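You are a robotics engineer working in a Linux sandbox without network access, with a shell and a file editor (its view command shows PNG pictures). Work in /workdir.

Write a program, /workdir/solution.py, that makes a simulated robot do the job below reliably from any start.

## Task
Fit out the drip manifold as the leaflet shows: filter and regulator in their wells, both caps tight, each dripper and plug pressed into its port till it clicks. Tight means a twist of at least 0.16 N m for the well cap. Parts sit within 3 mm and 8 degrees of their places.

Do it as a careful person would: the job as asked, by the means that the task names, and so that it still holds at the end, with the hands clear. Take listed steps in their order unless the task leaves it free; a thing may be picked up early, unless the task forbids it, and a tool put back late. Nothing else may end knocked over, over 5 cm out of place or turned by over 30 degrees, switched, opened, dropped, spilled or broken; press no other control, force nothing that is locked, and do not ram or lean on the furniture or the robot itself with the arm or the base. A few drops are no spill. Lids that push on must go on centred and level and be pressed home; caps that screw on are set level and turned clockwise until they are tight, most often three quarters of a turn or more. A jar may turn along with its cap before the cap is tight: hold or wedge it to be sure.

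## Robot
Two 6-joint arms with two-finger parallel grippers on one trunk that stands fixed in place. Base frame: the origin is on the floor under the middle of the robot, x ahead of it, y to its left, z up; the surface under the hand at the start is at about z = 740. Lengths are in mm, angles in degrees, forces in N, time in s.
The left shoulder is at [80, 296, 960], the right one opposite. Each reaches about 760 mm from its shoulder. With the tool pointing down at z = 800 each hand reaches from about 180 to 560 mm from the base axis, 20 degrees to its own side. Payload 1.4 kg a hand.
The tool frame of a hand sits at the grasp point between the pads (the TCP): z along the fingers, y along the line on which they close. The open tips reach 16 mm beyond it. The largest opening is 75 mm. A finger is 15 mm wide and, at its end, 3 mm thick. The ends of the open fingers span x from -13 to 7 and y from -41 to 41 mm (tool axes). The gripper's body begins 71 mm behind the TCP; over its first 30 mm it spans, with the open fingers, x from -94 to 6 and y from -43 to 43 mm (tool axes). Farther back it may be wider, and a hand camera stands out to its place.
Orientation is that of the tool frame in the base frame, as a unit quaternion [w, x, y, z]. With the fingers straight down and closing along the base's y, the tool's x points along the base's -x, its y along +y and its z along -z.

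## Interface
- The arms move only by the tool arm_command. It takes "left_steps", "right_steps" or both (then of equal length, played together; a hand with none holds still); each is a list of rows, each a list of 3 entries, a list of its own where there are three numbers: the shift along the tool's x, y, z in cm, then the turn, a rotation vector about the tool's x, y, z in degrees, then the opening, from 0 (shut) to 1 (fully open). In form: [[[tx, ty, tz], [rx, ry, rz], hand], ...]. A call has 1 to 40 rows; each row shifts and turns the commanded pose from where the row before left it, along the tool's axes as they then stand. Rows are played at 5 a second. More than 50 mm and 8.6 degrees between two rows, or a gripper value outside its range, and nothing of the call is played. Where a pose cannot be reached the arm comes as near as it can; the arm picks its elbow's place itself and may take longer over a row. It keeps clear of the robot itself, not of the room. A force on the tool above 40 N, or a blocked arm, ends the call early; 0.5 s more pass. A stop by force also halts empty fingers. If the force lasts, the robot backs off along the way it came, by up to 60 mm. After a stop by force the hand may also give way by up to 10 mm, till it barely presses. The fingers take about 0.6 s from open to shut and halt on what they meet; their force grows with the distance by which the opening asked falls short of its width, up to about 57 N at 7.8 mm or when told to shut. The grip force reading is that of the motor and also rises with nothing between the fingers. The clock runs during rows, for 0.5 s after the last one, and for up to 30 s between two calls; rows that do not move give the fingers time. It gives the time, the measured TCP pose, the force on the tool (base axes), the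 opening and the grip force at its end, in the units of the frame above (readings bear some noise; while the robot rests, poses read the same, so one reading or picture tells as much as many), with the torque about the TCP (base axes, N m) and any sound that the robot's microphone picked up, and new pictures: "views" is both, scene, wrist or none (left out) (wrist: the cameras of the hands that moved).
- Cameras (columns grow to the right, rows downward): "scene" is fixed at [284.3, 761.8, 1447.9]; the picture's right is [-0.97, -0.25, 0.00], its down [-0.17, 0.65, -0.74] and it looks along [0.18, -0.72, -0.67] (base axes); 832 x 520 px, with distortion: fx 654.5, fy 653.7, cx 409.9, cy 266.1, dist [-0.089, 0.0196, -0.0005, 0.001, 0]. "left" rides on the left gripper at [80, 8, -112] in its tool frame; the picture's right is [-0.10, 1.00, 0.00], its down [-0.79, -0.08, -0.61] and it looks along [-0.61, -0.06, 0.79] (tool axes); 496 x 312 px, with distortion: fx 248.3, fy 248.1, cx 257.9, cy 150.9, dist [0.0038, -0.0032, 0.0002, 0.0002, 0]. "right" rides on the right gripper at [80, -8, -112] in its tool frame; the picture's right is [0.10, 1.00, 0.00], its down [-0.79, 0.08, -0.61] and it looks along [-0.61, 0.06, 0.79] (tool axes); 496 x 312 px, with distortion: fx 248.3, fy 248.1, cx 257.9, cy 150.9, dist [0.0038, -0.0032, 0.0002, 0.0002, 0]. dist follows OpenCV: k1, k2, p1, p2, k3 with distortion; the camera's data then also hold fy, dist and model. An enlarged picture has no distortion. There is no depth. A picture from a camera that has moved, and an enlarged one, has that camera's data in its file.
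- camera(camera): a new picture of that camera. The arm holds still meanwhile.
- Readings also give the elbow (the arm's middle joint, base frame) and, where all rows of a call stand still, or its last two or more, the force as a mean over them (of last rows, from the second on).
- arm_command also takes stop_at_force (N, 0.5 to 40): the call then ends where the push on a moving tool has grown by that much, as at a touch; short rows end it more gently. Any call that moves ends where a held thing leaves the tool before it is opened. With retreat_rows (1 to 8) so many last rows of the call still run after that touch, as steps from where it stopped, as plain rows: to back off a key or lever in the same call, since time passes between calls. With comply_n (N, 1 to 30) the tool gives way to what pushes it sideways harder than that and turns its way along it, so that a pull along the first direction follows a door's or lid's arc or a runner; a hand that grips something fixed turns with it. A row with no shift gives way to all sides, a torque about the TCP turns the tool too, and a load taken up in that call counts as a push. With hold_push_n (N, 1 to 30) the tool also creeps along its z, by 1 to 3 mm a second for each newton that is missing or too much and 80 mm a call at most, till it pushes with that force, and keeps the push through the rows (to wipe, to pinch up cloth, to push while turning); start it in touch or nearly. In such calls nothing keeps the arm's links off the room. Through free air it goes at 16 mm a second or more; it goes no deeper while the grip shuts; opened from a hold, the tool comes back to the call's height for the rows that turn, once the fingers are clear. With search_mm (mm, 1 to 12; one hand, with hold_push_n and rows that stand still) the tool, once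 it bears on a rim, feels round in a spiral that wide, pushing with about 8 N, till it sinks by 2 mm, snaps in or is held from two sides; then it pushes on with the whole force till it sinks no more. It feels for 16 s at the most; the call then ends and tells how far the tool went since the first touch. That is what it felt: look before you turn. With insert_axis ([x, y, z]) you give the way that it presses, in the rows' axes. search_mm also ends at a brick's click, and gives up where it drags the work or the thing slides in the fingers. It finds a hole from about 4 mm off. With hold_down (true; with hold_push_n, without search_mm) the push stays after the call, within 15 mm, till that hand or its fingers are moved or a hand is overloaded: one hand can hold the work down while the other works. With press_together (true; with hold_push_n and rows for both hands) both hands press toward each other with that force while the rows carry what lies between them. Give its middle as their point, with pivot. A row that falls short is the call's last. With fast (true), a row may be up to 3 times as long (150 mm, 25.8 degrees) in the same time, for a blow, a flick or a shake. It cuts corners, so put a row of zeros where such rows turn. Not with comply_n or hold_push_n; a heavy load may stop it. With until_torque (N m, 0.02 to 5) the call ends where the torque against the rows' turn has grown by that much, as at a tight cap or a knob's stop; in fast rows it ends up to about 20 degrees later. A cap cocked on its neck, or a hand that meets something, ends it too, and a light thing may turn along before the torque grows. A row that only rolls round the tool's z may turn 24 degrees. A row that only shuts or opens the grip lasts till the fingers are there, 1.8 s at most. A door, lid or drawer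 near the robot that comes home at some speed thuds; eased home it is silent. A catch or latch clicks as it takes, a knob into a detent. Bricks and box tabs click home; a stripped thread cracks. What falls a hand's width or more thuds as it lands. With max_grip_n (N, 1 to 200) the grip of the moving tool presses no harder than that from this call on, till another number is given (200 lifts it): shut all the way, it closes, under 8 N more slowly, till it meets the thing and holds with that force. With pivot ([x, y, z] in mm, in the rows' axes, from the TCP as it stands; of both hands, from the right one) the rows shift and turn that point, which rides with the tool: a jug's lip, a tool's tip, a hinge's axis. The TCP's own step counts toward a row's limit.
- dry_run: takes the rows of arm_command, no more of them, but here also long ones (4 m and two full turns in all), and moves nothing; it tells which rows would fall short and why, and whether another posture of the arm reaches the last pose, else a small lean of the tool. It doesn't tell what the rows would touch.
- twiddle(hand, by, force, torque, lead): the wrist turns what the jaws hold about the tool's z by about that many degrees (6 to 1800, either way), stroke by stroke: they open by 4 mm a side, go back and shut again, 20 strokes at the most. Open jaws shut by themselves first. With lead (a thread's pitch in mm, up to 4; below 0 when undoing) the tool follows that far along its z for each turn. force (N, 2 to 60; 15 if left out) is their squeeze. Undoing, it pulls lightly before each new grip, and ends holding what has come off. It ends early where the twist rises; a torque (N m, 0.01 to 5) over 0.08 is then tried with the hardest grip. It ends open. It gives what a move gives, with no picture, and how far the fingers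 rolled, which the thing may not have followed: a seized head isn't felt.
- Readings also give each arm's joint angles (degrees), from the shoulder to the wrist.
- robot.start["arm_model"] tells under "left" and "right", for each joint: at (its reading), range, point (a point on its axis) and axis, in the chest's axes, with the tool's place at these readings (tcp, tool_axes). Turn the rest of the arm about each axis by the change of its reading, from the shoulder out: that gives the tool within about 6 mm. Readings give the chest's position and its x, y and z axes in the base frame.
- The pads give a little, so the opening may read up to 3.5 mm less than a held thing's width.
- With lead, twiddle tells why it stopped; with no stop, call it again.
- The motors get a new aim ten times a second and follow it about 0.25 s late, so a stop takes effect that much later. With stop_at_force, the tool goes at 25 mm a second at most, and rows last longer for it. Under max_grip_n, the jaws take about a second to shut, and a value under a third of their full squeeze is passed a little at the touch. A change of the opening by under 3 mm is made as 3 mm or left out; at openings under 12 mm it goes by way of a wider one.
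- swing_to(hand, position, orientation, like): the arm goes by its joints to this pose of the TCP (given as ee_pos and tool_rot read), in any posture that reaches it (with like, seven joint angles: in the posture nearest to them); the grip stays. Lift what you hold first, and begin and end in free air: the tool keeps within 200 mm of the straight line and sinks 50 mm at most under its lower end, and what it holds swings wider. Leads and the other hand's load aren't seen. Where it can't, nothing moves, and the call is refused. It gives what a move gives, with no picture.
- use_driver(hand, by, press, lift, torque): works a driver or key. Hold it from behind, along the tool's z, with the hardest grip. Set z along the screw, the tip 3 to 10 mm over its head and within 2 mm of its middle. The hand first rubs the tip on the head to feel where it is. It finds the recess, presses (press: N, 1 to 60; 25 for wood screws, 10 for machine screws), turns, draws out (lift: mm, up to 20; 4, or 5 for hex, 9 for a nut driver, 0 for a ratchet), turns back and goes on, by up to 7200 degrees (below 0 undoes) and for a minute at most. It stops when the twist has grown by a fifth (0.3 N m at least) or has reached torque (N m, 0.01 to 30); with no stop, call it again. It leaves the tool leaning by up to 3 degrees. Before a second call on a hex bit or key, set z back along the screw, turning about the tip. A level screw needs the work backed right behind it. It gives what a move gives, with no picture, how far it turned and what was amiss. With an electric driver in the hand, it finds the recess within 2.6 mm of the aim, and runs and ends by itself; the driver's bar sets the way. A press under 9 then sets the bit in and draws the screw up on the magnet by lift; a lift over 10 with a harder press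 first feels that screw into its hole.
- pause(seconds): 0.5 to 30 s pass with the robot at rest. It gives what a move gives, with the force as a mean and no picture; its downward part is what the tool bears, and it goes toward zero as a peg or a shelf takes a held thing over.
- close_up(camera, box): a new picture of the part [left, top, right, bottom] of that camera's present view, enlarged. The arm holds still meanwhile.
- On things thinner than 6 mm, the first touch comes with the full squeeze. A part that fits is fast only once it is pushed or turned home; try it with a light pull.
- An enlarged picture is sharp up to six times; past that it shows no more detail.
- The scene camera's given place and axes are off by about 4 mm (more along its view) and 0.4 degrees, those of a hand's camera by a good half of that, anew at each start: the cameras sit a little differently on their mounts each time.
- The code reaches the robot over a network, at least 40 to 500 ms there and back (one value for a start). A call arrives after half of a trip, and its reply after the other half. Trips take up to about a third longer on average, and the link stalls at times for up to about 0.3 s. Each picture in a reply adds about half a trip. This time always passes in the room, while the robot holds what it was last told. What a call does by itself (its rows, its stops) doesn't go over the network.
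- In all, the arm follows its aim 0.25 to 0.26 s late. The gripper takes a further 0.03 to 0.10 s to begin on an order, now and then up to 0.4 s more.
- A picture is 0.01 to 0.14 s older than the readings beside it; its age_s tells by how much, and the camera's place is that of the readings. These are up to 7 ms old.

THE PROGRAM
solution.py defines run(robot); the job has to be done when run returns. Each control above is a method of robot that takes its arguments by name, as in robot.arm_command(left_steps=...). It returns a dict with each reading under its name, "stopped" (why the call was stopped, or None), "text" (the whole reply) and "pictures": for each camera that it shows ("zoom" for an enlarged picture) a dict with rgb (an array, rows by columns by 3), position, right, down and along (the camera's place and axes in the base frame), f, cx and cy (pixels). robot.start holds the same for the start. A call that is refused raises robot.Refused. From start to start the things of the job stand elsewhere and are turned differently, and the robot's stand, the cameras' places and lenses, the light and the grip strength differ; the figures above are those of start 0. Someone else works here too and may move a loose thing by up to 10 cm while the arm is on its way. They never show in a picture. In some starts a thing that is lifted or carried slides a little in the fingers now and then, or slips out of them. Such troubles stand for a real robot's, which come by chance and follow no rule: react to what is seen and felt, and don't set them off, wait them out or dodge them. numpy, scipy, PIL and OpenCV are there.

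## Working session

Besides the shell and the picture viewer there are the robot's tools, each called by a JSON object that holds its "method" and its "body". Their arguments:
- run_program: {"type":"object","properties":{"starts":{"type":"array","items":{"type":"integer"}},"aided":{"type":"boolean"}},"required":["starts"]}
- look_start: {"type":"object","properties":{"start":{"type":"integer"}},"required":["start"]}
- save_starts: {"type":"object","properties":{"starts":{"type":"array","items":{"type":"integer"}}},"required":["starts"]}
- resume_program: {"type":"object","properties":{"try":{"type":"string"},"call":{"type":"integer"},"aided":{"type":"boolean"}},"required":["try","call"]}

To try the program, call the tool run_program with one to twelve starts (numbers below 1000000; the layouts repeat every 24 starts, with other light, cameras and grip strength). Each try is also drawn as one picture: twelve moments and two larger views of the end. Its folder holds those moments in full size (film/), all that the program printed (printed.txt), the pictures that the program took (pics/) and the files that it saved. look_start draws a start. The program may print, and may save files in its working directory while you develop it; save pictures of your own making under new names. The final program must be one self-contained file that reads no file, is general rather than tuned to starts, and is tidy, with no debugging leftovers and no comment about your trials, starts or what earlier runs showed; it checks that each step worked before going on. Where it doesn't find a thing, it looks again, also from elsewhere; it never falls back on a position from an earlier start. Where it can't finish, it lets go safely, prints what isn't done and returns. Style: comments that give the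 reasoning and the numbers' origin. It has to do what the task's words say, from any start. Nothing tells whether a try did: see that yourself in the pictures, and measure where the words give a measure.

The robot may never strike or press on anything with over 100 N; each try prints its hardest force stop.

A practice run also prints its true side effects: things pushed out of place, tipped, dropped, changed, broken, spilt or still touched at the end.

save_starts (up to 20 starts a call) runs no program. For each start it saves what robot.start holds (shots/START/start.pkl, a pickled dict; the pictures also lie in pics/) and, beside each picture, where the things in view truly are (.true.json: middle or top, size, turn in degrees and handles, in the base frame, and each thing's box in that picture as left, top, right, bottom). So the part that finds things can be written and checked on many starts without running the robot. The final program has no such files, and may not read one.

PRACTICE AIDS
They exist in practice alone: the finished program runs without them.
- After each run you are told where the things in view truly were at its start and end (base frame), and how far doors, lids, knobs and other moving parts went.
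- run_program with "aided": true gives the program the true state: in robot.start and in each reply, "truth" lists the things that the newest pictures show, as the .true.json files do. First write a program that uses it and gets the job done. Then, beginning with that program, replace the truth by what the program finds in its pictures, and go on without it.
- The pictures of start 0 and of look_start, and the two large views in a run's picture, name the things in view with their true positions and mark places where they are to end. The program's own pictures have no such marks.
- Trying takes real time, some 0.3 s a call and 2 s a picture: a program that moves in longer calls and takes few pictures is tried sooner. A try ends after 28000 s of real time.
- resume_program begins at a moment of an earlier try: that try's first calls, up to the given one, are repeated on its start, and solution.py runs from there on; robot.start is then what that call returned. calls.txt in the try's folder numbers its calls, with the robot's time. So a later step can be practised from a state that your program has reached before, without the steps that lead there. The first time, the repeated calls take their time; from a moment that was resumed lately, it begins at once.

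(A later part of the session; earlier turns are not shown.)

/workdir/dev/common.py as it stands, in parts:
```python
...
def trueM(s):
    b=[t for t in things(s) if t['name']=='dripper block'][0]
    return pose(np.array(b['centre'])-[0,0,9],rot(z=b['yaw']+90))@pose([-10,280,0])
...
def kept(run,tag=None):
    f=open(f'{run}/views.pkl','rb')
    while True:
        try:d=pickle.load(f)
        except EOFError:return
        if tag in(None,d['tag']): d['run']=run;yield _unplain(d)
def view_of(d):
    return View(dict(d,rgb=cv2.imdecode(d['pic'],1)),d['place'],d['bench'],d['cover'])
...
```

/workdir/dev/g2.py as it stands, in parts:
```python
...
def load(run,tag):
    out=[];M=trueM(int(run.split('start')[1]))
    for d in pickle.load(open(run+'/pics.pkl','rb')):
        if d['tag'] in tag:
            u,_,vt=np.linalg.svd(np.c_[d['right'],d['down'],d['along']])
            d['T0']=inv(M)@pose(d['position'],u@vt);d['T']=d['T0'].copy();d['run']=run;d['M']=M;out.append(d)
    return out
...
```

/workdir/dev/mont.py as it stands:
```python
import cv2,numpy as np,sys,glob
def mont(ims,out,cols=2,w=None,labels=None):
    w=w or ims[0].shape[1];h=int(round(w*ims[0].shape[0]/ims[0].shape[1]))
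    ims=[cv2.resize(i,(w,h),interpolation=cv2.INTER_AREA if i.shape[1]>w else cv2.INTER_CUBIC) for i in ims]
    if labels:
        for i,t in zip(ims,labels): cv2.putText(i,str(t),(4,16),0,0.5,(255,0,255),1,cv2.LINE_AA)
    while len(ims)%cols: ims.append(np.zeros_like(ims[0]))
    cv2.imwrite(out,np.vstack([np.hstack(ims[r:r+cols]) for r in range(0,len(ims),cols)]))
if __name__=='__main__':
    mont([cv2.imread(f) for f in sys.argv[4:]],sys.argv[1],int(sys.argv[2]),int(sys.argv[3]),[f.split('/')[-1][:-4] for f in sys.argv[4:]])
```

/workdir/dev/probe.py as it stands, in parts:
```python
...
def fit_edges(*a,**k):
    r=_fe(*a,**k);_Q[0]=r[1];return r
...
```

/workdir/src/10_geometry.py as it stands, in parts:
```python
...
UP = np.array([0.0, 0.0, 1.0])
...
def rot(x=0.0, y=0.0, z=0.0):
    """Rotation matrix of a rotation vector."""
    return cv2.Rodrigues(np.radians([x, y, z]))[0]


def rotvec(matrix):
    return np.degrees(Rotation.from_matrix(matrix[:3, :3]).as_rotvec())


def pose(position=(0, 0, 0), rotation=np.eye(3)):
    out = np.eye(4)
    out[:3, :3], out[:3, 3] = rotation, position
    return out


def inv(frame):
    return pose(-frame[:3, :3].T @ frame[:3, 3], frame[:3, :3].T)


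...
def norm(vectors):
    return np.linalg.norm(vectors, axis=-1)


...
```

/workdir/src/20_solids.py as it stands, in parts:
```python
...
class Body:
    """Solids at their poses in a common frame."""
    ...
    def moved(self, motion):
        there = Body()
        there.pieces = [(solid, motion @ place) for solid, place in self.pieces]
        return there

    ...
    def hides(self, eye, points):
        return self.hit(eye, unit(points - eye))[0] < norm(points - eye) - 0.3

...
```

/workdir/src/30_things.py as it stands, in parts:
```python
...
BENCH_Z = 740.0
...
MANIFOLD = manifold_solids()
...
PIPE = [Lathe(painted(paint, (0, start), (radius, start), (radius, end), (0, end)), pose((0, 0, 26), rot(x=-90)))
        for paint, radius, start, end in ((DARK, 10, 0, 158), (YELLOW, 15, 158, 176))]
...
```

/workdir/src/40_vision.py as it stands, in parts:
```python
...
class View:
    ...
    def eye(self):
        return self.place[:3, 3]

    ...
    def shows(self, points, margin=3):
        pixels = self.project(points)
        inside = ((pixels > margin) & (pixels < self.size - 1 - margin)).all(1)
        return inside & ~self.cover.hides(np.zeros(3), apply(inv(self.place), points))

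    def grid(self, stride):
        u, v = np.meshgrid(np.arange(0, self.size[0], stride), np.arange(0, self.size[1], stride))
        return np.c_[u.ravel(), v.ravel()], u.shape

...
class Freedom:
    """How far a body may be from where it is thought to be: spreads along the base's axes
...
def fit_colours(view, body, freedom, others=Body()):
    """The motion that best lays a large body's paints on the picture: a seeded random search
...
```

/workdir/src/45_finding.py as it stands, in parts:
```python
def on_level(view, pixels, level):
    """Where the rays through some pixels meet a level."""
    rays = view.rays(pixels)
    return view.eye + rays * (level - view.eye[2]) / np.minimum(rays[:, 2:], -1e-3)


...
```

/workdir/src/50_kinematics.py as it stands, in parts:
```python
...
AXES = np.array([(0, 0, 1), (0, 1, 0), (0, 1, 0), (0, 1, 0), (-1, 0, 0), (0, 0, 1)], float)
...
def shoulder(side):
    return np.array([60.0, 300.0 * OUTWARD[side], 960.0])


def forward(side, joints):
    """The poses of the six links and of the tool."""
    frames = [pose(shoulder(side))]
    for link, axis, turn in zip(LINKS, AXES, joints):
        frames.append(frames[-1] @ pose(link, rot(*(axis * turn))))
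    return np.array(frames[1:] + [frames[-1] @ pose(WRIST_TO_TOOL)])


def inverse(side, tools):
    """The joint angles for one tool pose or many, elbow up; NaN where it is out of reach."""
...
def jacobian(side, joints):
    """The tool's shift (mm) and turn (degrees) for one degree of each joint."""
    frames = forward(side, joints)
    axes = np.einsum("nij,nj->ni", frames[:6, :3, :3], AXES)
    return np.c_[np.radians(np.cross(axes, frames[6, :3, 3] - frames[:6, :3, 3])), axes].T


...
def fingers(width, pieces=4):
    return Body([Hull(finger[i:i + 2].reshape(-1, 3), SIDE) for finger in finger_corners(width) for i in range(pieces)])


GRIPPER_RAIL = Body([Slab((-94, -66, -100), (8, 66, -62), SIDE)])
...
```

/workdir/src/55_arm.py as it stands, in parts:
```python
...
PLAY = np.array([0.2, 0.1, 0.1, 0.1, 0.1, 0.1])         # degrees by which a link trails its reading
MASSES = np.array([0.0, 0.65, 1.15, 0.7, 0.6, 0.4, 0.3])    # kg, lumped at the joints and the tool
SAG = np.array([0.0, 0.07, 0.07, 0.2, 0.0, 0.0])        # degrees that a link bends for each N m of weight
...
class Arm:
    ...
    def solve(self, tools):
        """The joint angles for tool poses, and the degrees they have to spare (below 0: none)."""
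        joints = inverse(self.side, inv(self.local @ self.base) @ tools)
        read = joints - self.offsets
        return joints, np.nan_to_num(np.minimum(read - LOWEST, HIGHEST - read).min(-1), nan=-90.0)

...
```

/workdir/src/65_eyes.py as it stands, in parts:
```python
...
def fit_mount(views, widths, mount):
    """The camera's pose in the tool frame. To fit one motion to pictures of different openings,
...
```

```bash
cd /workdir && ls runs/021_start27/pics && rm -f v/a.jpg && python dev/mont.py v/a.jpg 2 800 runs/021_start27/pics/*zoom*.png
```

```text
000_left.json
000_left.png
000_right.json
000_right.png
000_scene.json
000_scene.png
007_zoom.json
007_zoom.png
008_zoom.json
008_zoom.png
009_zoom.json
009_zoom.png
010_zoom.json
010_zoom.png
```

View /workdir/v/a.jpg

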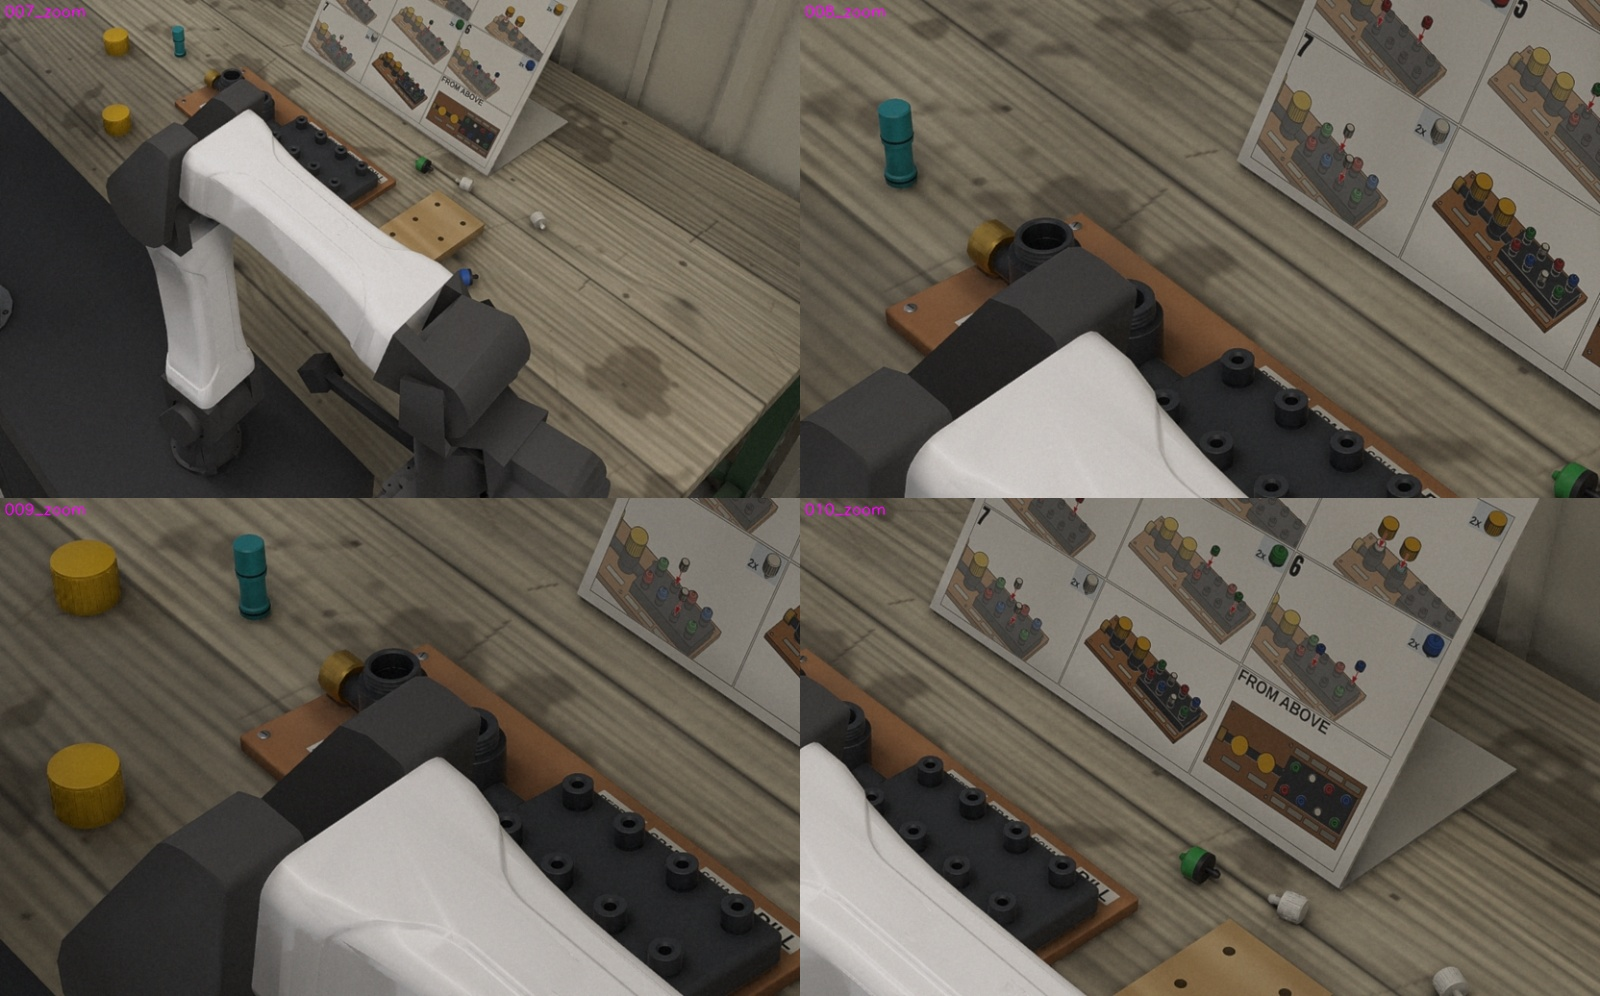

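```bash
cd /workdir && export OMP_NUM_THREADS=1 OPENBLAS_NUM_THREADS=1 && python - <<'EOF'
import json,glob
for s in range(24):
    d=json.load(open(f'shots/{s}/pics/000_scene.json'));print(s,[round(x) for x in d['position']],end='; ')
for f in sorted(glob.glob('runs/021_*/pics/000_scene.json')):
    d=json.load(open(f));print(f[9:16],[round(x) for x in d['position']],end='; ')
EOF
cat > dev/h1.py <<'EOF'
from common import *
out={}
for run in sorted(glob.glob('/workdir/runs/021_*')):
    if not os.path.exists(run+'/views.pkl'): continue
    D=list(kept(run,'cal'))
    for side in ('left','right'):
        E=[d for d in D if d['side']==side]
        if not E: continue
        V=[view_of(d) for d in E];others=E[0]['others'];M=E[0]['M'];cols=[]
        for view in V:
            pixels=view.grid(6)[0];points=on_level(view,pixels,BENCH_Z)
            bare=((abs(points[:,:2]-(450,0))<(230,480)).all(1)&view.shows(points)&~(others+Body(MANIFOLD,M)).hides(view.eye,points))
            cols.append(view.rgb[pixels[bare,1],pixels[bare,0]])
        c=np.median(np.vstack(cols),0)
        for v in V: v.rgb/=c
        mount=fit_mount(V,[d['width'] for d in E],E[0]['mount']);S=[];Q=[]
        for v,d in zip(V,E):
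            tool=d['place']@inv(d['mount']);v.place=tool@mount;v.cover=(fingers(d['width'])+GRIPPER_RAIL).moved(inv(mount))
            B=Body(MANIFOLD,M);fr=Freedom(tool[:3,3],10,3)
            st=fit_colours(v,B+Body(PIPE,M),fr);m,q=fit_edges([v],B,fr,others,3,2.5,st);Q.append(q)
            if q>.5: S.append(dict(read=d['read'],slack=d['slack'],aim=d['aim'],rising=d['rising'],seen=inv(m)@tool,q=q,M=M))
            v._chances=None
        print(run[-8:],side,mount[:3,3],len(S),np.round(Q,2),flush=True);out[run[-8:],side]=S
pickle.dump(out,open('/workdir/v/cal.pkl','wb'))
EOF
cd dev && time python h1.py
```

```text
0 [284, 762, 1448]; 1 [42, -773, 1395]; 2 [244, 712, 1480]; 3 [58, 778, 1528]; 4 [658, 435, 1416]; 5 [132, -741, 1415]; 6 [150, -623, 1412]; 7 [148, 1112, 1583]; 8 [25, -1581, 1783]; 9 [324, 699, 1434]; 10 [111, -784, 1470]; 11 [72, 797, 1570]; 12 [256, -566, 1626]; 13 [286, 676, 1532]; 14 [6, 1039, 1702]; 15 [244, -758, 1528]; 16 [230, 806, 1482]; 17 [35, 1016, 1614]; 18 [63, 922, 1720]; 19 [68, -461, 1655]; 20 [333, 542, 1682]; 21 [-181, -1421, 1802]; 22 [733, 466, 1857]; 23 [55, 803, 1401]; start2/ [244, 712, 1480]; start27 [-204, -752, 1720]; start28 [357, 438, 1648]; start30 [262, 687, 1593]; start31 [-38, -864, 2263]; start33 [-348, -753, 2283]; 1_start2 left [  79.4     5.16 -111.39] 16 [0.7  0.57 0.71 0.71 0.28 0.75 0.76 0.73 0.75 0.76 0.79 0.41 0.79 0.71 0.69 0.69 0.72 0.64]
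1_start2 right [  82.01   -7.09 -113.45] 18 [0.77 0.78 0.8  0.77 0.8  0.9  0.87 0.79 0.77 0.82 0.79 0.65 0.73 0.77 0.75 0.84 0.86 0.9 ]
_start28 left [  81.13    6.52 -114.65] 18 [0.81 0.77 0.77 0.69 0.77 0.78 0.76 0.76 0.71 0.7  0.76 0.78 0.74 0.74 0.73 0.72 0.73 0.74]
_start28 right [  74.96   -8.87 -109.26] 18 [0.73 0.76 0.76 0.76 0.73 0.74 0.8  0.82 0.73 0.75 0.81 0.76 0.71 0.81 0.81 0.76 0.89 0.81]
_start30 left [  80.05    7.62 -112.75] 18 [0.82 0.86 0.79 0.85 0.81 0.84 0.8  0.83 0.76 0.87 0.78 0.71 0.82 0.85 0.9  0.8  0.79 0.78]
_start30 right [  80.46   -7.16 -115.51] 18 [0.63 0.8  0.78 0.82 0.78 0.82 0.84 0.9  0.85 0.83 0.84 0.81 0.82 0.81 0.79 0.85 0.88 0.72]
_start31 left [  78.08    5.61 -111.69] 18 [0.62 0.77 0.85 0.77 0.73 0.81 0.81 0.8  0.7  0.81 0.89 0.82 0.83 0.81 0.84 0.78 0.74 0.72]
_start31 right [  81.58   -6.78 -113.67] 18 [0.79 0.79 0.75 0.77 0.91 0.87 0.87 0.84 0.8  0.73 0.78 0.61 0.81 0.81 0.82 0.85 0.83 0.91]
_start33 left [  81.13    7.37 -115.33] 18 [0.74 0.76 0.74 0.8  0.82 0.77 0.78 0.78 0.84 0.76 0.77 0.79 0.79 0.76 0.67 0.81 0.62 0.77]
_start33 right [  77.94   -8.4  -112.48] 17 [0.79 0.81 0.83 0.77 0.75 0.77 0.81 0.72 0.4  0.8  0.82 0.72 0.8  0.7  0.73 0.78 0.86 0.86]
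real	1m17.875s
user	1m16.910s
sys	0m0.880s
```

```bash
cd /workdir/dev && export OMP_NUM_THREADS=1 OPENBLAS_NUM_THREADS=1 && cat > h2.py <<'EOF'
from common import *
C=pickle.load(open('/workdir/v/cal.pkl','rb'))
def grav(side,q):
    frames=forward(side,q);levers=frames[None,:,:3,3]-frames[:6,None,:3,3]
    mo=np.cross(np.einsum("jk,jkx->jx",np.triu(np.tile(MASSES,(6,1))),levers),-9.81e-3*UP)
    return np.einsum("ni,nij,nj->n",mo,frames[:6,:3,:3],AXES)
def P6(p): return pose(p[:3],rot(*p[3:]))
def model(side,s,p):
    q=s['read']-s['slack'];q=q+p['off']+(SAG+p['sag'])*s['g']+p['gain']*(q-[0,20,90,40,0,0])/100+p['play']*s['slack']/PLAY
    sh=pose(shoulder(side));return sh@P6(p['base'])@inv(sh)@forward(side,q)[6]@P6(p['cam'])
LOOK=np.array([-40,0,150.])
def fit(side,S,pri):
    K=['off','sag','gain','base','cam','play'];sd=np.array([pri.get(k,np.zeros(6)) for k in K],float);use=sd.ravel()>0
    def par(x):
        z=np.zeros(sd.size);z[use]=x;return dict(zip(K,z.reshape(-1,6)*sd))
    def f(x): return np.r_[(res(side,S,par(x))/[.6,.6,.6,.2,.2,.2]).ravel(),x]
    return par(least_squares(f,np.zeros(use.sum())).x)
def res(side,S,p):
    M=[inv(s['seen'])@model(side,s,p) for s in S];return np.array([np.r_[m[:3,3],rotvec(m)] for m in M])
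for k,S in C.items():
    for s in S: s['g']=grav(k[1],s['read'])
A=dict(off=(.5,1,1,3,2,3.5),sag=SAG*.5,base=[15]*3+[.6]*3,cam=[.6]*3+[.3]*3)
if __name__=='__main__':
  for name,pri in (('now',A),('wide',dict(off=(2,4,4,6,4,4),sag=[0,.2,.2,1,1,1],base=[20]*3+[1]*3,cam=[2]*3+[1]*3))):
    print(name)
    for k,S in C.items():
        p=fit(k[1],S,pri);r=res(k[1],S,p)
        print(k[0][-2:],k[1][0],'rms',r.std(0),'off',p['off'].round(1),'sag',(SAG+p['sag'])[1:],'base',p['base'].round(1),'cam',p['cam'].round(1))
EOF
time python h2.py
```

```text
now
t2 l rms [2.8  2.95 1.82 0.23 0.2  0.23] off [ 0.1  2.1 -3.3  8.8  2.1 -0.2] sag [0.01 0.05 0.18 0.   0.  ] base [14.8 -2.9 -8.4  0.2 -0.8  0.1] cam [-1.7  1.1  5.7  0.1  0.  -0.2]
t2 r rms [0.45 0.49 0.48 0.2  0.21 0.17] off [ 0.2 -0.5  0.  -3.2 -0.9 -1.3] sag [0.07 0.07 0.28 0.   0.  ] base [-9.4  2.1 -0.6 -0.1 -0.4  0.2] cam [-0.6  0.2 -0.4  0.1  0.  -0.1]
28 l rms [0.66 0.43 0.59 0.13 0.25 0.11] off [ 0.1 -1.1  0.6 -0.1 -1.1 -0.4] sag [0.06 0.02 0.22 0.   0.  ] base [ 3.6 -0.6 -5.2  0.5 -0.7  0.2] cam [ 0.2  0.2 -0.8  0.3 -0.1 -0. ]
28 r rms [0.46 0.4  0.64 0.14 0.15 0.13] off [-0.2  0.5 -0.5  1.6  0.7  1.4] sag [0.02 0.05 0.36 0.   0.  ] base [ 8.6 -0.9 -4.   0.2 -0.9 -0.3] cam [-0.5  0.1  0.   0.  -0.  -0. ]
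30 l rms [1.51 1.52 0.94 0.21 0.14 0.24] off [-0.2 -1.6  0.4 -4.1 -0.3 -1.7] sag [0.13 0.08 0.27 0.   0.  ] base [-20.6   7.1  -2.6  -0.   -0.2  -0.2] cam [-0.6 -0.2 -1.9  0.1  0.3  0. ]
30 r rms [0.44 0.53 0.44 0.12 0.17 0.11] off [-0.4 -0.2 -0.   1.9  2.3 -0.9] sag [0.04 0.04 0.21 0.   0.  ] base [-4.1  2.9 -3.  -0.3 -0.4 -0.6] cam [-0.1 -0.2  0.6 -0.  -0.   0. ]
31 l rms [1.1  0.9  0.79 0.28 0.24 0.24] off [-0.4  0.2 -0.4  2.9  2.7  2.8] sag [0.06 0.06 0.35 0.   0.  ] base [16.8  1.  -3.8 -0.4 -0.6 -0.6] cam [-0.9  0.3  0.3  0.  -0.1 -0. ]
31 r rms [0.5  0.67 0.9  0.13 0.21 0.12] off [ 0.1 -0.2  0.3  1.5 -0.9 -0.2] sag [0.05 0.07 0.32 0.   0.  ] base [15.9  5.2 -2.7  0.1 -0.7  0.2] cam [-0.1  0.1  0.4  0.1  0.3 -0. ]
33 l rms [0.7  0.45 0.66 0.15 0.17 0.15] off [-0.2 -0.   0.1  1.7  0.5  0.5] sag [0.06 0.04 0.27 0.   0.  ] base [ 0.8  2.8 -4.3 -0.3 -0.8 -0.2] cam [-0.3 -0.  -0.5  0.  -0.1  0. ]
33 r rms [0.37 0.42 0.5  0.14 0.17 0.11] off [ 0.1  0.   0.3 -3.2 -0.8 -0.3] sag [0.05 0.04 0.33 0.   0.  ] base [-20.    4.4   0.9  -0.3  -0.8   0.2] cam [-0.5  0.1  0.5 -0.1 -0.1 -0. ]
wide
t2 l rms [2.83 2.69 1.81 0.25 0.2  0.26] off [ 0.2  3.9 -3.9  8.4  2.1 -0.2] sag [-0.06  0.09  0.29  0.47 -0.03] base [12.4 -1.2 -2.3  0.  -0.9  0. ] cam [-1.5  1.2  8.4  0.1  0.  -0.2]
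t2 r rms [0.43 0.49 0.41 0.18 0.2  0.16] off [ 0.3 -0.4 -0.  -3.2 -0.9 -1.3] sag [ 0.08  0.09  0.48  0.68 -0.08] base [-9.4  2.1 -0.5  0.1 -0.7  0.1] cam [-0.5  0.2 -0.2  0.1  0.  -0.1]
28 l rms [0.52 0.44 0.53 0.12 0.26 0.1 ] off [ 0.2 -2.   1.3  0.3 -1.1 -0.3] sag [ 0.11 -0.11  0.14  0.62  0.02] base [ 4.3 -1.6 -9.   0.5 -0.7  0.1] cam [-0.6  0.3 -1.8  0.3 -0.1 -0.1]
28 r rms [0.43 0.37 0.52 0.14 0.17 0.09] off [-0.4  0.7 -0.4  1.6  0.7  1.4] sag [ 0.03  0.03  0.58  0.64 -0.02] base [ 8.5 -0.9 -3.8  0.2 -1.1 -0.1] cam [-0.4  0.1  0.5  0.  -0.   0.1]
30 l rms [1.43 1.52 0.92 0.22 0.15 0.24] off [-0.3 -2.   0.5 -4.  -0.3 -1.6] sag [ 0.16  0.09  0.41  0.34 -0.07] base [-19.6   6.9  -4.2  -0.1  -0.3  -0.1] cam [-0.6 -0.3 -2.6  0.1  0.3 -0. ]
30 r rms [0.44 0.51 0.42 0.11 0.17 0.1 ] off [-0.8 -0.   0.1  1.9  2.3 -0.9] sag [ 0.04 -0.01  0.25  0.23 -0.03] base [-4.3  2.6 -2.6 -0.3 -0.5 -0.2] cam [ 0.  -0.3  1.  -0.   0.  -0. ]
31 l rms [1.06 0.91 0.65 0.29 0.23 0.22] off [-0.8  0.8 -0.5  2.8  2.7  2.6] sag [ 0.06  0.08  0.57  0.99 -0.11] base [16.6  1.3 -3.3 -0.6 -1.1 -0.2] cam [-0.7  0.3  0.9  0.  -0.   0.1]
31 r rms [0.52 0.66 0.89 0.13 0.21 0.1 ] off [ 0.3 -0.   0.2  1.5 -0.9 -0.2] sag [ 0.05  0.06  0.5   0.21 -0.  ] base [15.6  5.1 -2.4  0.2 -0.8  0.1] cam [-0.1  0.   0.9  0.1  0.3 -0. ]
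33 l rms [0.69 0.43 0.46 0.15 0.16 0.12] off [-0.3  0.5  0.3  1.6  0.5  0.4] sag [ 0.07 -0.01  0.37  1.08 -0.01] base [ 0.9  3.1 -4.3 -0.7 -1.3 -0.1] cam [ 0.  -0.  -0.   0.  -0.1  0. ]
33 r rms [0.32 0.38 0.4  0.13 0.16 0.08] off [ 0.2  0.3  0.4 -3.2 -0.8 -0.3] sag [ 0.05 -0.    0.57  0.65 -0.02] base [-20.5   4.3   1.3  -0.2  -1.1   0.1] cam [-0.4  0.1  1.2 -0.1 -0.  -0. ]
real	0m6.894s
user	0m6.841s
sys	0m0.048s
```

```bash
cd /workdir/dev && export OMP_NUM_THREADS=1 OPENBLAS_NUM_THREADS=1 && cat > h3.py <<'EOF'
from h2 import *
for k in [('1_start2','left'),('_start30','left'),('_start31','left')]:
    S=C[k];p=fit(k[1],S,A)
    print(k)
    for s in S:
        T=model(k[1],s,p);print(s['read'].round(),(s['seen']-T)[:3,3].round(1),rotvec(s['seen']@inv(T)).round(1),'%.2f'%s['q'])
EOF
time python h3.py | head -40
```

```text
('1_start2', 'left')
[ -26.   56.   42.   79.  -11. -102.] [-4.7 -0.   0.9] [-0.1  0.3  0.2] 0.70
[  -6.   45.   91.   36.  -49. -100.] [ 2.5 -1.8  0.7] [ 0.3 -0.3 -0.1] 0.57
[-48.  61.  36.  80.  30. -93.] [-5.7 -2.5  0.7] [-0.5  0.   0.1] 0.71
[-13.  65.  33.  80. -50. -88.] [-6.2  2.5 -1.9] [-0.   0.3  0.3] 0.71
[-48.  35.  68.  67.  18. -62.] [ 5.5 -3.7 -0.8] [-0.2 -0.1 -0.2] 0.75
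[-56.  29. 114.  -6.  30. -29.] [ 1.5  2.8 -2.2] [-0.4 -0.2 -0.5] 0.76
[-45.  33.  90.  26.   7. -13.] [ 2.7 -0.5  0.8] [ 0.1 -0.  -0.2] 0.73
[-35.  33.  66.  70.   1.  -5.] [ 5.2 -3.  -1.7] [ 0.   0.1 -0.2] 0.75
[-22.  -4. 154. -18. -17.  15.] [-1.9  1.  -1.3] [-0.   0.2  0.1] 0.76
[-27.  25. 103.  26. -16.  30.] [ 2.1 -0.1  1.3] [ 0.3 -0.2 -0.1] 0.79
[-28.  42.  74.  42. -35.  55.] [-1.4  1.7 -1.1] [0.3 0.1 0. ] 0.79
[  4.  26. 125.  10. -58.  69.] [ 0.9 -2.4  1.4] [ 0.  -0.6 -0. ] 0.71
[-57.  63.  45.  79.  39.  75.] [-2.   0.2  0.6] [-0.4 -0.   0. ] 0.69
[-14.  50.  65.  65. -39.  91.] [-3.6  1.8  1.2] [0.  0.1 0.1] 0.69
[-64.  26. 103.  38.  48. 107.] [5.3 3.8 0.3] [-0.2 -0.  -0.2] 0.72
[-40.  46.  60.  68.   9. 111.] [-0.   0.3  1.1] [-0.1 -0.   0.1] 0.64
('_start30', 'left')
[  -4.   25.   81.   66.  -19. -110.] [-0.6 -0.5  0.1] [-0.   0.1  0.1] 0.82
[ -58.   50.   56.   84.   38. -106.] [-3.1  0.7  0.7] [-0.3 -0.3 -0.1] 0.86
[  19.   11.  124.   31.  -48. -109.] [ 0.9 -0.7  0.5] [-0.   0.3 -0.1] 0.79
[-12.  53.  46.  82. -41. -85.] [ 3.9  0.7 -1.6] [0.1 0.2 0.3] 0.85
[-34.  18.  93.  59.  18. -63.] [-1.8 -0.3  0.8] [-0.   0.1 -0.1] 0.81
[-41.  56.  41.  76.   8. -55.] [ 4.2  1.9 -1.2] [-0.  -0.1  0.4] 0.84
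[-41.  12. 139.  -5.  39. -43.] [-0.4  0.2 -0.3] [ 0.1  0.1 -0.2] 0.80
[-18.  33.  64.  82.  -0.  -3.] [-1.9  1.1 -0.4] [-0.1 -0.  -0.2] 0.83
[-28.   7. 150. -28.  -2.   1.] [-0.1 -1.6 -0.4] [-0.  -0.  -0.3] 0.76
[-34.   6. 116.  27.  -5.  10.] [-1.1 -1.5  0.5] [ 0.2 -0.1 -0.2] 0.87
[ 17.  -6. 151.   5. -42.  50.] [ 0.5 -0.1 -0.1] [-0.1  0.3 -0.1] 0.78
[-20.  36.  90.  38. -37.  65.] [-1.9  0.5  0.2] [-0.3 -0.  -0. ] 0.71
[-34.  56.  42.  78.  -9.  71.] [ 3.6  1.4 -0.7] [0.2 0.2 0.3] 0.82
[-68.  52.  60.  76.  49.  79.] [-1.6 -0.5  0.4] [-0.3 -0.2 -0. ] 0.85
[ 30.  22. 131.  27. -59.  88.] [ 0.3 -0.  -0.6] [-0.2 -0.1 -0.4] 0.90
[-48.  24. 126.  14.  48. 109.] [ 0.7 -0.3  0.1] [-0.   0.1 -0.2] 0.80
[ 15.  39.  76.  77. -38. 110.] [-0.9 -0.1  0.9] [ 0.2 -0.6 -0.1] 0.79
[-26.  29.  91.  56.   9. 111.] [-0.8 -0.9  1. ] [ 0.  -0.3 -0.2] 0.78
('_start31', 'left')
[ -59.   49.   68.   77.   48. -111.] [-0.7 -1.1 -1.7] [-0.2 -1.   0.1] 0.62
[   7.   34.  110.   26.  -49. -102.] [ 0.1 -1.6 -0.2] [-0.   0.1 -0. ] 0.77
[ -24.   64.   34.   74.  -30. -100.] [-2.2  3.2 -1.3] [0.2 0.3 0.2] 0.85
real	0m1.515s
user	0m1.465s
sys	0m0.052s
```

```bash
cd /workdir/dev && export OMP_NUM_THREADS=1 OPENBLAS_NUM_THREADS=1 && cat > h3.py <<'EOF'
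from h2 import *
def rotfit(side,S):
    def T(s,x):
        q=s['read']-s['slack'];q=q+np.r_[x[0],0,0,x[1:4]]+np.array([0,.06,.06,.4,.6,0])*s['g'];return pose(rotation=np.eye(3))@forward(side,q)[6]
    def f(x): return np.r_[np.ravel([rotvec(inv(s['seen'])@pose(rotation=rot(*x[4:7]))@T(s,x)@pose(rotation=rot(*x[7:]))) for s in S])/.2,x/[.5,5,4,4,.6,.6,.6,.3,.3,.3]]
    x=least_squares(f,np.zeros(10)).x;return x,[T(s,x) for s in S]
if __name__=='__main__':
  for k in [('1_start2','left'),('_start30','left')]:
    S=C[k];x,T=rotfit(k[1],S)
    print(k,x)
    for s,t in sorted(zip(S,T),key=lambda a:a[0]['read'][2]):
        R=forward(k[1],s['read'])[6]
        print(s['read'].round(),R[:3,3].round(),'raw',(s['seen']-R)[:3,3].round(1),'pred',(t-R)[:3,3].round(1),'rest',(s['seen']-t)[:3,3].round(1))
EOF
time python h3.py | head -40
```

```text
('1_start2', 'left') [ 0.02  6.99  1.91 -0.6   0.27 -0.92  0.03  0.11  0.1  -0.  ]
[-13.  65.  33.  80. -50. -88.] [527.  32. 952.] raw [ -9.8   4.2 -21.1] pred [-19.    6.  -12.7] rest [ 9.2 -1.8 -8.3]
[-48.  61.  36.  80.  30. -93.] [437. -55. 879.] raw [  0.1  26.9 -11.1] pred [-15.5  27.7  -5.4] rest [15.6 -0.8 -5.7]
[ -26.   56.   42.   79.  -11. -102.] [486.   7. 904.] raw [-10.   18.9 -17. ] pred [-22.9  20.  -10.3] rest [12.9 -1.1 -6.8]
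[-57.  63.  45.  79.  39.  75.] [436. -19. 890.] raw [11.2 18.5 -3.7] pred [-8.8 21.3  2.8] rest [19.9 -2.7 -6.5]
[-40.  46.  60.  68.   9. 111.] [486.  30. 904.] raw [ -0.1  17.9 -12.6] pred [-20.9  22.6  -6.8] rest [20.7 -4.7 -5.8]
[-14.  50.  65.  65. -39.  91.] [501. 116. 850.] raw [-11.2   6.7 -11.2] pred [-29.9  12.1  -7.3] rest [18.7 -5.5 -3.9]
[-35.  33.  66.  70.   1.  -5.] [401.  59. 958.] raw [  5.   14.4 -11.8] pred [-23.1  21.2  -3.1] rest [28.1 -6.8 -8.7]
[-48.  35.  68.  67.  18. -62.] [370. -18. 936.] raw [ 10.9  19.8 -14.1] pred [-17.9  26.   -6.6] rest [28.8 -6.2 -7.6]
[-28.  42.  74.  42. -35.  55.] [476.   7. 879.] raw [ -2.6  10.9 -21.6] pred [-25.7  18.2 -15.2] rest [23.1 -7.3 -6.4]
[-45.  33.  90.  26.   7. -13.] [415. -41. 875.] raw [ 10.8  17.3 -20.2] pred [-19.9  25.4 -14.9] rest [30.8 -8.2 -5.3]
[  -6.   45.   91.   36.  -49. -100.] [490.  96. 865.] raw [  6.   -2.8 -21. ] pred [-20.3   4.2 -14.4] rest [26.3 -7.  -6.6]
[-27.  25. 103.  26. -16.  30.] [440.  83. 867.] raw [  5.   12.5 -17.2] pred [-26.   20.4 -12.8] rest [30.9 -7.9 -4.3]
[-64.  26. 103.  38.  48. 107.] [376.  -3. 942.] raw [ 23.5  14.7 -11.1] pred [-6.  20.9 -5.3] rest [29.5 -6.2 -5.8]
[-56.  29. 114.  -6.  30. -29.] [379. -51. 836.] raw [ 19.9  21.1 -26.7] pred [-11.9  28.  -18.7] rest [31.8 -6.9 -8. ]
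[  4.  26. 125.  10. -58.  69.] [427. 206. 824.] raw [  5.5  -6.2 -16.1] pred [-26.8   1.8 -12.7] rest [32.3 -8.  -3.4]
[-22.  -4. 154. -18. -17.  15.] [348. 145. 852.] raw [  7.9   6.8 -26.2] pred [-23.7  14.1 -20.9] rest [31.6 -7.3 -5.3]
('_start30', 'left') [-0.26 -4.5  -0.61 -1.97  0.19 -0.59 -0.38  0.04  0.32 -0.01]
[-41.  56.  41.  76.   8. -55.] [427. -31. 897.] raw [-6.  -3.6 -1.7] pred [ 12.2 -14.3  -5.6] rest [-18.2  10.6   3.9]
[-34.  56.  42.  78.  -9.  71.] [478.  33. 893.] raw [-7.9 -2.  -1.4] pred [ 11.2 -11.6  -6.1] rest [-19.1   9.6   4.7]
[-12.  53.  46.  82. -41. -85.] [495.  62. 968.] raw [-5.7  4.7 -2.4] pred [13.6 -4.4 -5.3] rest [-19.3   9.1   2.9]
[ -58.   50.   56.   84.   38. -106.] [356. -43. 890.] raw [-17.8  -7.   -2. ] pred [  7.5 -16.5  -8.2] rest [-25.3   9.6   6.2]
[-68.  52.  60.  76.  49.  79.] [373. -57. 940.] raw [-23.1  -1.9  -5.2] pred [  1.6  -9.3 -11.1] rest [-24.7   7.4   5.9]
[-18.  33.  64.  82.  -0.  -3.] [414. 179. 968.] raw [-10.1  -2.4  -2.3] pred [ 15.4 -11.7  -7. ] rest [-25.5   9.3   4.7]
[ 15.  39.  76.  77. -38. 110.] [463. 339. 885.] raw [-9.2  6.5 -0.6] pred [14.8 -0.1 -6.7] rest [-24.    6.5   6.1]
[  -4.   25.   81.   66.  -19. -110.] [480. 180. 977.] raw [-9.9  5.5  4.1] pred [15.6 -1.9 -0.7] rest [-25.5   7.4   4.8]
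[-20.  36.  90.  38. -37.  65.] [466.  83. 852.] raw [-13.8   1.9   4.3] pred [10.9 -6.7 -0.9] rest [-24.7   8.6   5.2]
[-26.  29.  91.  56.   9. 111.] [471. 178. 894.] raw [-12.5  -1.2   3.1] pred [11.9 -8.2 -3.5] rest [-24.4   7.    6.6]
[-34.  18.  93.  59.  18. -63.] [374. 103. 933.] raw [-11.8  -4.4   3.1] pred [ 13.5 -13.2  -2.5] rest [-25.3   8.8   5.6]
[-34.   6. 116.  27.  -5.  10.] [367.  85. 914.] raw [-14.7  -3.1   6.8] pred [  9.8 -10.7   1.8] rest [-24.5   7.6   5. ]
[  19.   11.  124.   31.  -48. -109.] [426. 268. 938.] raw [-13.2   6.9   5.3] pred [10.2  0.6  1.3] rest [-23.4   6.3   4. ]
[-48.  24. 126.  14.  48. 109.] [411. 135. 875.] raw [-18.5   0.7   3.9] pred [ 4.1 -6.8 -1.3] rest [-22.6   7.4   5.2]
[ 30.  22. 131.  27. -59.  88.] [366. 335. 818.] raw [-11.1   9.5   1.9] pred [10.8  2.6 -1.4] rest [-21.8   6.9   3.3]
[-41.  12. 139.  -5.  39. -43.] [375. 136. 831.] raw [-14.3  -3.6   8.1] pred [  8.6 -12.    3.5] rest [-22.9   8.5   4.6]
[-28.   7. 150. -28.  -2.   1.] [376. 126. 834.] raw [-14.7  -1.3  12.4] pred [ 7.8 -8.1  8.3] rest [-22.5   6.8   4.1]
[ 17.  -6. 151.   5. -42.  50.] [341. 297. 853.] raw [-11.    6.3   7.8] pred [11.3 -0.6  4.9] rest [-22.3   6.9   2.9]
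real	0m0.793s
user	0m0.749s
sys	0m0.038s
```

```bash
cd /workdir/dev && export OMP_NUM_THREADS=1 OPENBLAS_NUM_THREADS=1 && cat > h4.py <<'EOF'
from h3 import *
for k,n in [(('1_start2','left'),2),(('_start30','left'),30),(('_start33','right'),33)]:
    S=C[k];W=trueM(n)@inv(S[0]['M']);print(k,(trueM(n)-S[0]['M'])[:3,3])
    for s in sorted(S,key=lambda a:a['read'][2])[:13]:
        d=inverse(k[1],W@s['seen'])-s['read']
        print(s['read'].round(),d.round(1),'%.1f'%norm(d))
EOF
time python h4.py | head -60
```

```text
('1_start2', 'left') [-1.1  -0.96  0.  ]
[-13.  65.  33.  80. -50. -88.] [-0.3  4.3 -5.   7.8  2.4 -1.3] 10.6
[-48.  61.  36.  80.  30. -93.] [ 1.1  4.7 -6.2  8.1  2.4  0.4] 11.5
[ -26.   56.   42.   79.  -11. -102.] [ 0.5  5.  -6.6  9.   2.5 -0.3] 12.5
[-57.  63.  45.  79.  39.  75.] [ 1.6  6.1 -8.6  8.8  2.9  0.9] 14.2
[-40.  46.  60.  68.   9. 111.] [ 0.5  6.1 -8.   9.2  2.8  0.1] 14.0
[-14.  50.  65.  65. -39.  91.] [-0.5  5.8 -8.4  9.9  2.5 -1.1] 14.5
[-35.  33.  66.  70.   1.  -5.] [ 0.8  7.6 -9.2  9.1  2.5  0.6] 15.2
[-48.  35.  68.  67.  18. -62.] [ 1.5  6.3 -7.2  7.5  2.7  1.6] 12.6
[-28.  42.  74.  42. -35.  55.] [-0.1  6.7 -9.  10.3  2.9 -0.2] 15.5
[-45.  33.  90.  26.   7. -13.] [ 1.3  6.4 -7.9  8.8  2.1  1.3] 13.8
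[  -6.   45.   91.   36.  -49. -100.] [-0.9  5.7 -8.   8.5  2.9 -1.7] 13.4
[-27.  25. 103.  26. -16.  30.] [ 0.6  6.5 -8.   8.9  2.6  0.2] 13.9
[-64.  26. 103.  38.  48. 107.] [ 3.3  4.2 -3.   2.7  2.4  4.5] 8.4
('_start30', 'left') [ 9.34 -1.82  0.  ]
[-41.  56.  41.  76.   8. -55.] [ 0.  -4.1  8.2 -7.6 -0.3 -2.4] 12.2
[-34.  56.  42.  78.  -9.  71.] [-0.2 -3.7  7.3 -7.   0.1 -2.5] 11.1
[-12.  53.  46.  82. -41. -85.] [ 0.6 -3.9  8.  -7.7 -0.6 -1.7] 11.9
[ -58.   50.   56.   84.   38. -106.] [-1.3 -3.9  7.  -6.4 -0.6 -3.5] 10.9
[-68.  52.  60.  76.  49.  79.] [-1.6 -1.3  3.4 -3.6 -0.1 -4.8] 7.2
[-18.  33.  64.  82.  -0.  -3.] [-0.4 -4.3  6.6 -6.2 -0.4 -1.7] 10.2
[ 15.  39.  76.  77. -38. 110.] [ 0.6 -4.   6.2 -6.2  0.2 -0.7] 9.7
[  -4.   25.   81.   66.  -19. -110.] [ 0.7 -4.1  5.8 -5.6 -0.6 -1.3] 9.2
[-20.  36.  90.  38. -37.  65.] [-0.  -3.7  6.  -6.2 -0.3 -1.9] 9.6
[-26.  29.  91.  56.   9. 111.] [-0.8 -3.6  5.4 -5.8  0.2 -2.6] 9.2
[-34.  18.  93.  59.  18. -63.] [-0.7 -3.4  4.  -4.3 -0.5 -2.6] 7.3
[-34.   6. 116.  27.  -5.  10.] [-1.2 -3.3  3.4 -3.9  0.8 -2.6] 6.8
[  19.   11.  124.   31.  -48. -109.] [ 1.3 -2.5  2.8 -2.8 -0.9  0.5] 5.0
('_start33', 'right') [ 8.51 -2.42  0.  ]
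[ 53.  61.  42.  82. -40. 100.] [ 1.7 -2.4  5.4 -4.9 -1.6  0.8] 8.1
[ 25.  54.  46.  80.  20. -96.] [ 1.2 -4.2  7.8 -6.7 -1.8  0.4] 11.3
[ 57.  59.  53.  76. -38. -76.] [ 1.4 -0.9  2.8 -3.4 -1.3  1.2] 5.1
[ 6. 61. 58. 70. 49. 77.] [ 1.  -3.7  7.  -7.  -1.6  0.1] 10.8
[ 32.  44.  63.  65.   7. -43.] [ 1.4 -2.3  4.2 -4.5 -1.7  0.4] 6.9
[14. 31. 68. 80. -0. 14.] [ 1.2 -2.7  4.1 -4.3 -1.   0. ] 6.7
[ -14.   42.   82.   72.   49. -111.] [ 0.1 -2.6  4.1 -4.3 -1.1 -1. ] 6.7
[  4.  30.  86.  59.  10. 109.] [ 0.4 -2.5  3.8 -4.1 -1.2 -0.4] 6.3
[ 21.  30.  88.  61. -10. -98.] [ 1.5 -2.1  3.3 -3.7 -1.4  0.3] 5.8
[ 29.  12.  99.  56. -17.  57.] [ 1.9 -2.   2.5 -3.  -1.7  0.5] 5.1
[ 26.  22. 107.  25.  16. -30.] [ 1.7 -2.   2.9 -3.8 -2.2  0.1] 5.9
[ 56.  36. 110.  26. -59.  81.] [ 1.6 -0.5  1.8 -2.2 -2.   1.3] 4.1
[-20.  26. 125.  17.  49. 106.] [ 0.3 -2.1  2.9 -3.4 -1.  -1.1] 5.2
real	0m0.371s
user	0m0.333s
sys	0m0.036s
```

```bash
cd /workdir/dev && export OMP_NUM_THREADS=1 OPENBLAS_NUM_THREADS=1 && cat > h5.py <<'EOF'
from common import *
from h2 import C,P6
G=dict(L=8.6,lam=0,mode=0)
for k,S in C.items():
    W=trueM(int(k[0].split('start')[1]))@inv(S[0]['M'])
    for s in S:
        s['seen']=W@s['seen'];J=jacobian(k[1],s['read']);J[:3]*=180/np.pi/1000;s['J']=J
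def model(side,s,p):
    q=s['read']-s['slack'];J=s['J']
    d=np.degrees(J.T@np.linalg.solve(J@J.T+G['lam']**2*np.eye(6),np.r_[p['c'][:3]/1000,np.radians(p['c'][3:])]))
    if G['mode']==0: d=d*min(1,G['L']/max(abs(d).max(),1e-9))
    elif G['mode']==1: d=d*min(1,G['L']/max(norm(d),1e-9))
    elif G['mode']==2: d=np.clip(d,-G['L'],G['L'])
    q=q+p['off']+(SAG+p['sag'])*s['g']+d+p['play']*s['slack']/PLAY
    sh=pose(shoulder(side));return sh@P6(p['base'])@inv(sh)@forward(side,q)[6]@P6(p['cam'])
def fit(side,S,pri):
    K=['off','sag','c','base','cam','play'];sd=np.array([pri.get(k,np.zeros(6)) for k in K],float);use=sd.ravel()>0
    def par(x):
        z=np.zeros(sd.size);z[use]=x;return dict(zip(K,z.reshape(-1,6)*sd))
    def f(x): return np.r_[(res(side,S,par(x))/[.5,.5,.5,.15,.15,.15]).ravel(),x]
    r=least_squares(f,np.zeros(use.sum()));return par(r.x),r.cost
def res(side,S,p):
    M=[inv(s['seen'])@model(side,s,p) for s in S];return np.array([np.r_[m[:3,3],rotvec(m)] for m in M])
A=dict(off=(.5,1,1,4,2,2),sag=[0,.04,.04,.3,.5,0],c=[20]*3+[0]*3,base=[3]*3+[.6]*3,cam=[.6]*3+[.3]*3)
if __name__=='__main__':
  KK=[('1_start2','left'),('_start30','left'),('_start31','left'),('_start33','right')]
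  for mode,L,lam in [(0,100,0),(0,100,.03),(0,7,0),(0,8,0),(0,9,0),(0,8,.01),(0,8,.02),(1,10,0),(1,12,0),(1,12,.02)]:
    G.update(mode=mode,L=L,lam=lam);print(G,[round(fit(k[1],C[k],A)[1]) for k in KK])
EOF
time python h5.py | head -60
```

```text
{'L': 100, 'lam': 0, 'mode': 0} [429, 261, 132, 37]
{'L': 100, 'lam': 0.03, 'mode': 0} [386, 236, 138, 42]
{'L': 7, 'lam': 0, 'mode': 0} [145, 86, 134, 37]
{'L': 8, 'lam': 0, 'mode': 0} [134, 261, 133, 37]
{'L': 9, 'lam': 0, 'mode': 0} [140, 261, 134, 37]
{'L': 8, 'lam': 0.01, 'mode': 0} [132, 260, 134, 37]
{'L': 8, 'lam': 0.02, 'mode': 0} [127, 104, 138, 38]
{'L': 10, 'lam': 0, 'mode': 1} [137, 261, 133, 37]
{'L': 12, 'lam': 0, 'mode': 1} [142, 261, 134, 37]
{'L': 12, 'lam': 0.02, 'mode': 1} [134, 107, 137, 38]
real	0m31.991s
user	0m31.940s
sys	0m0.048s
```

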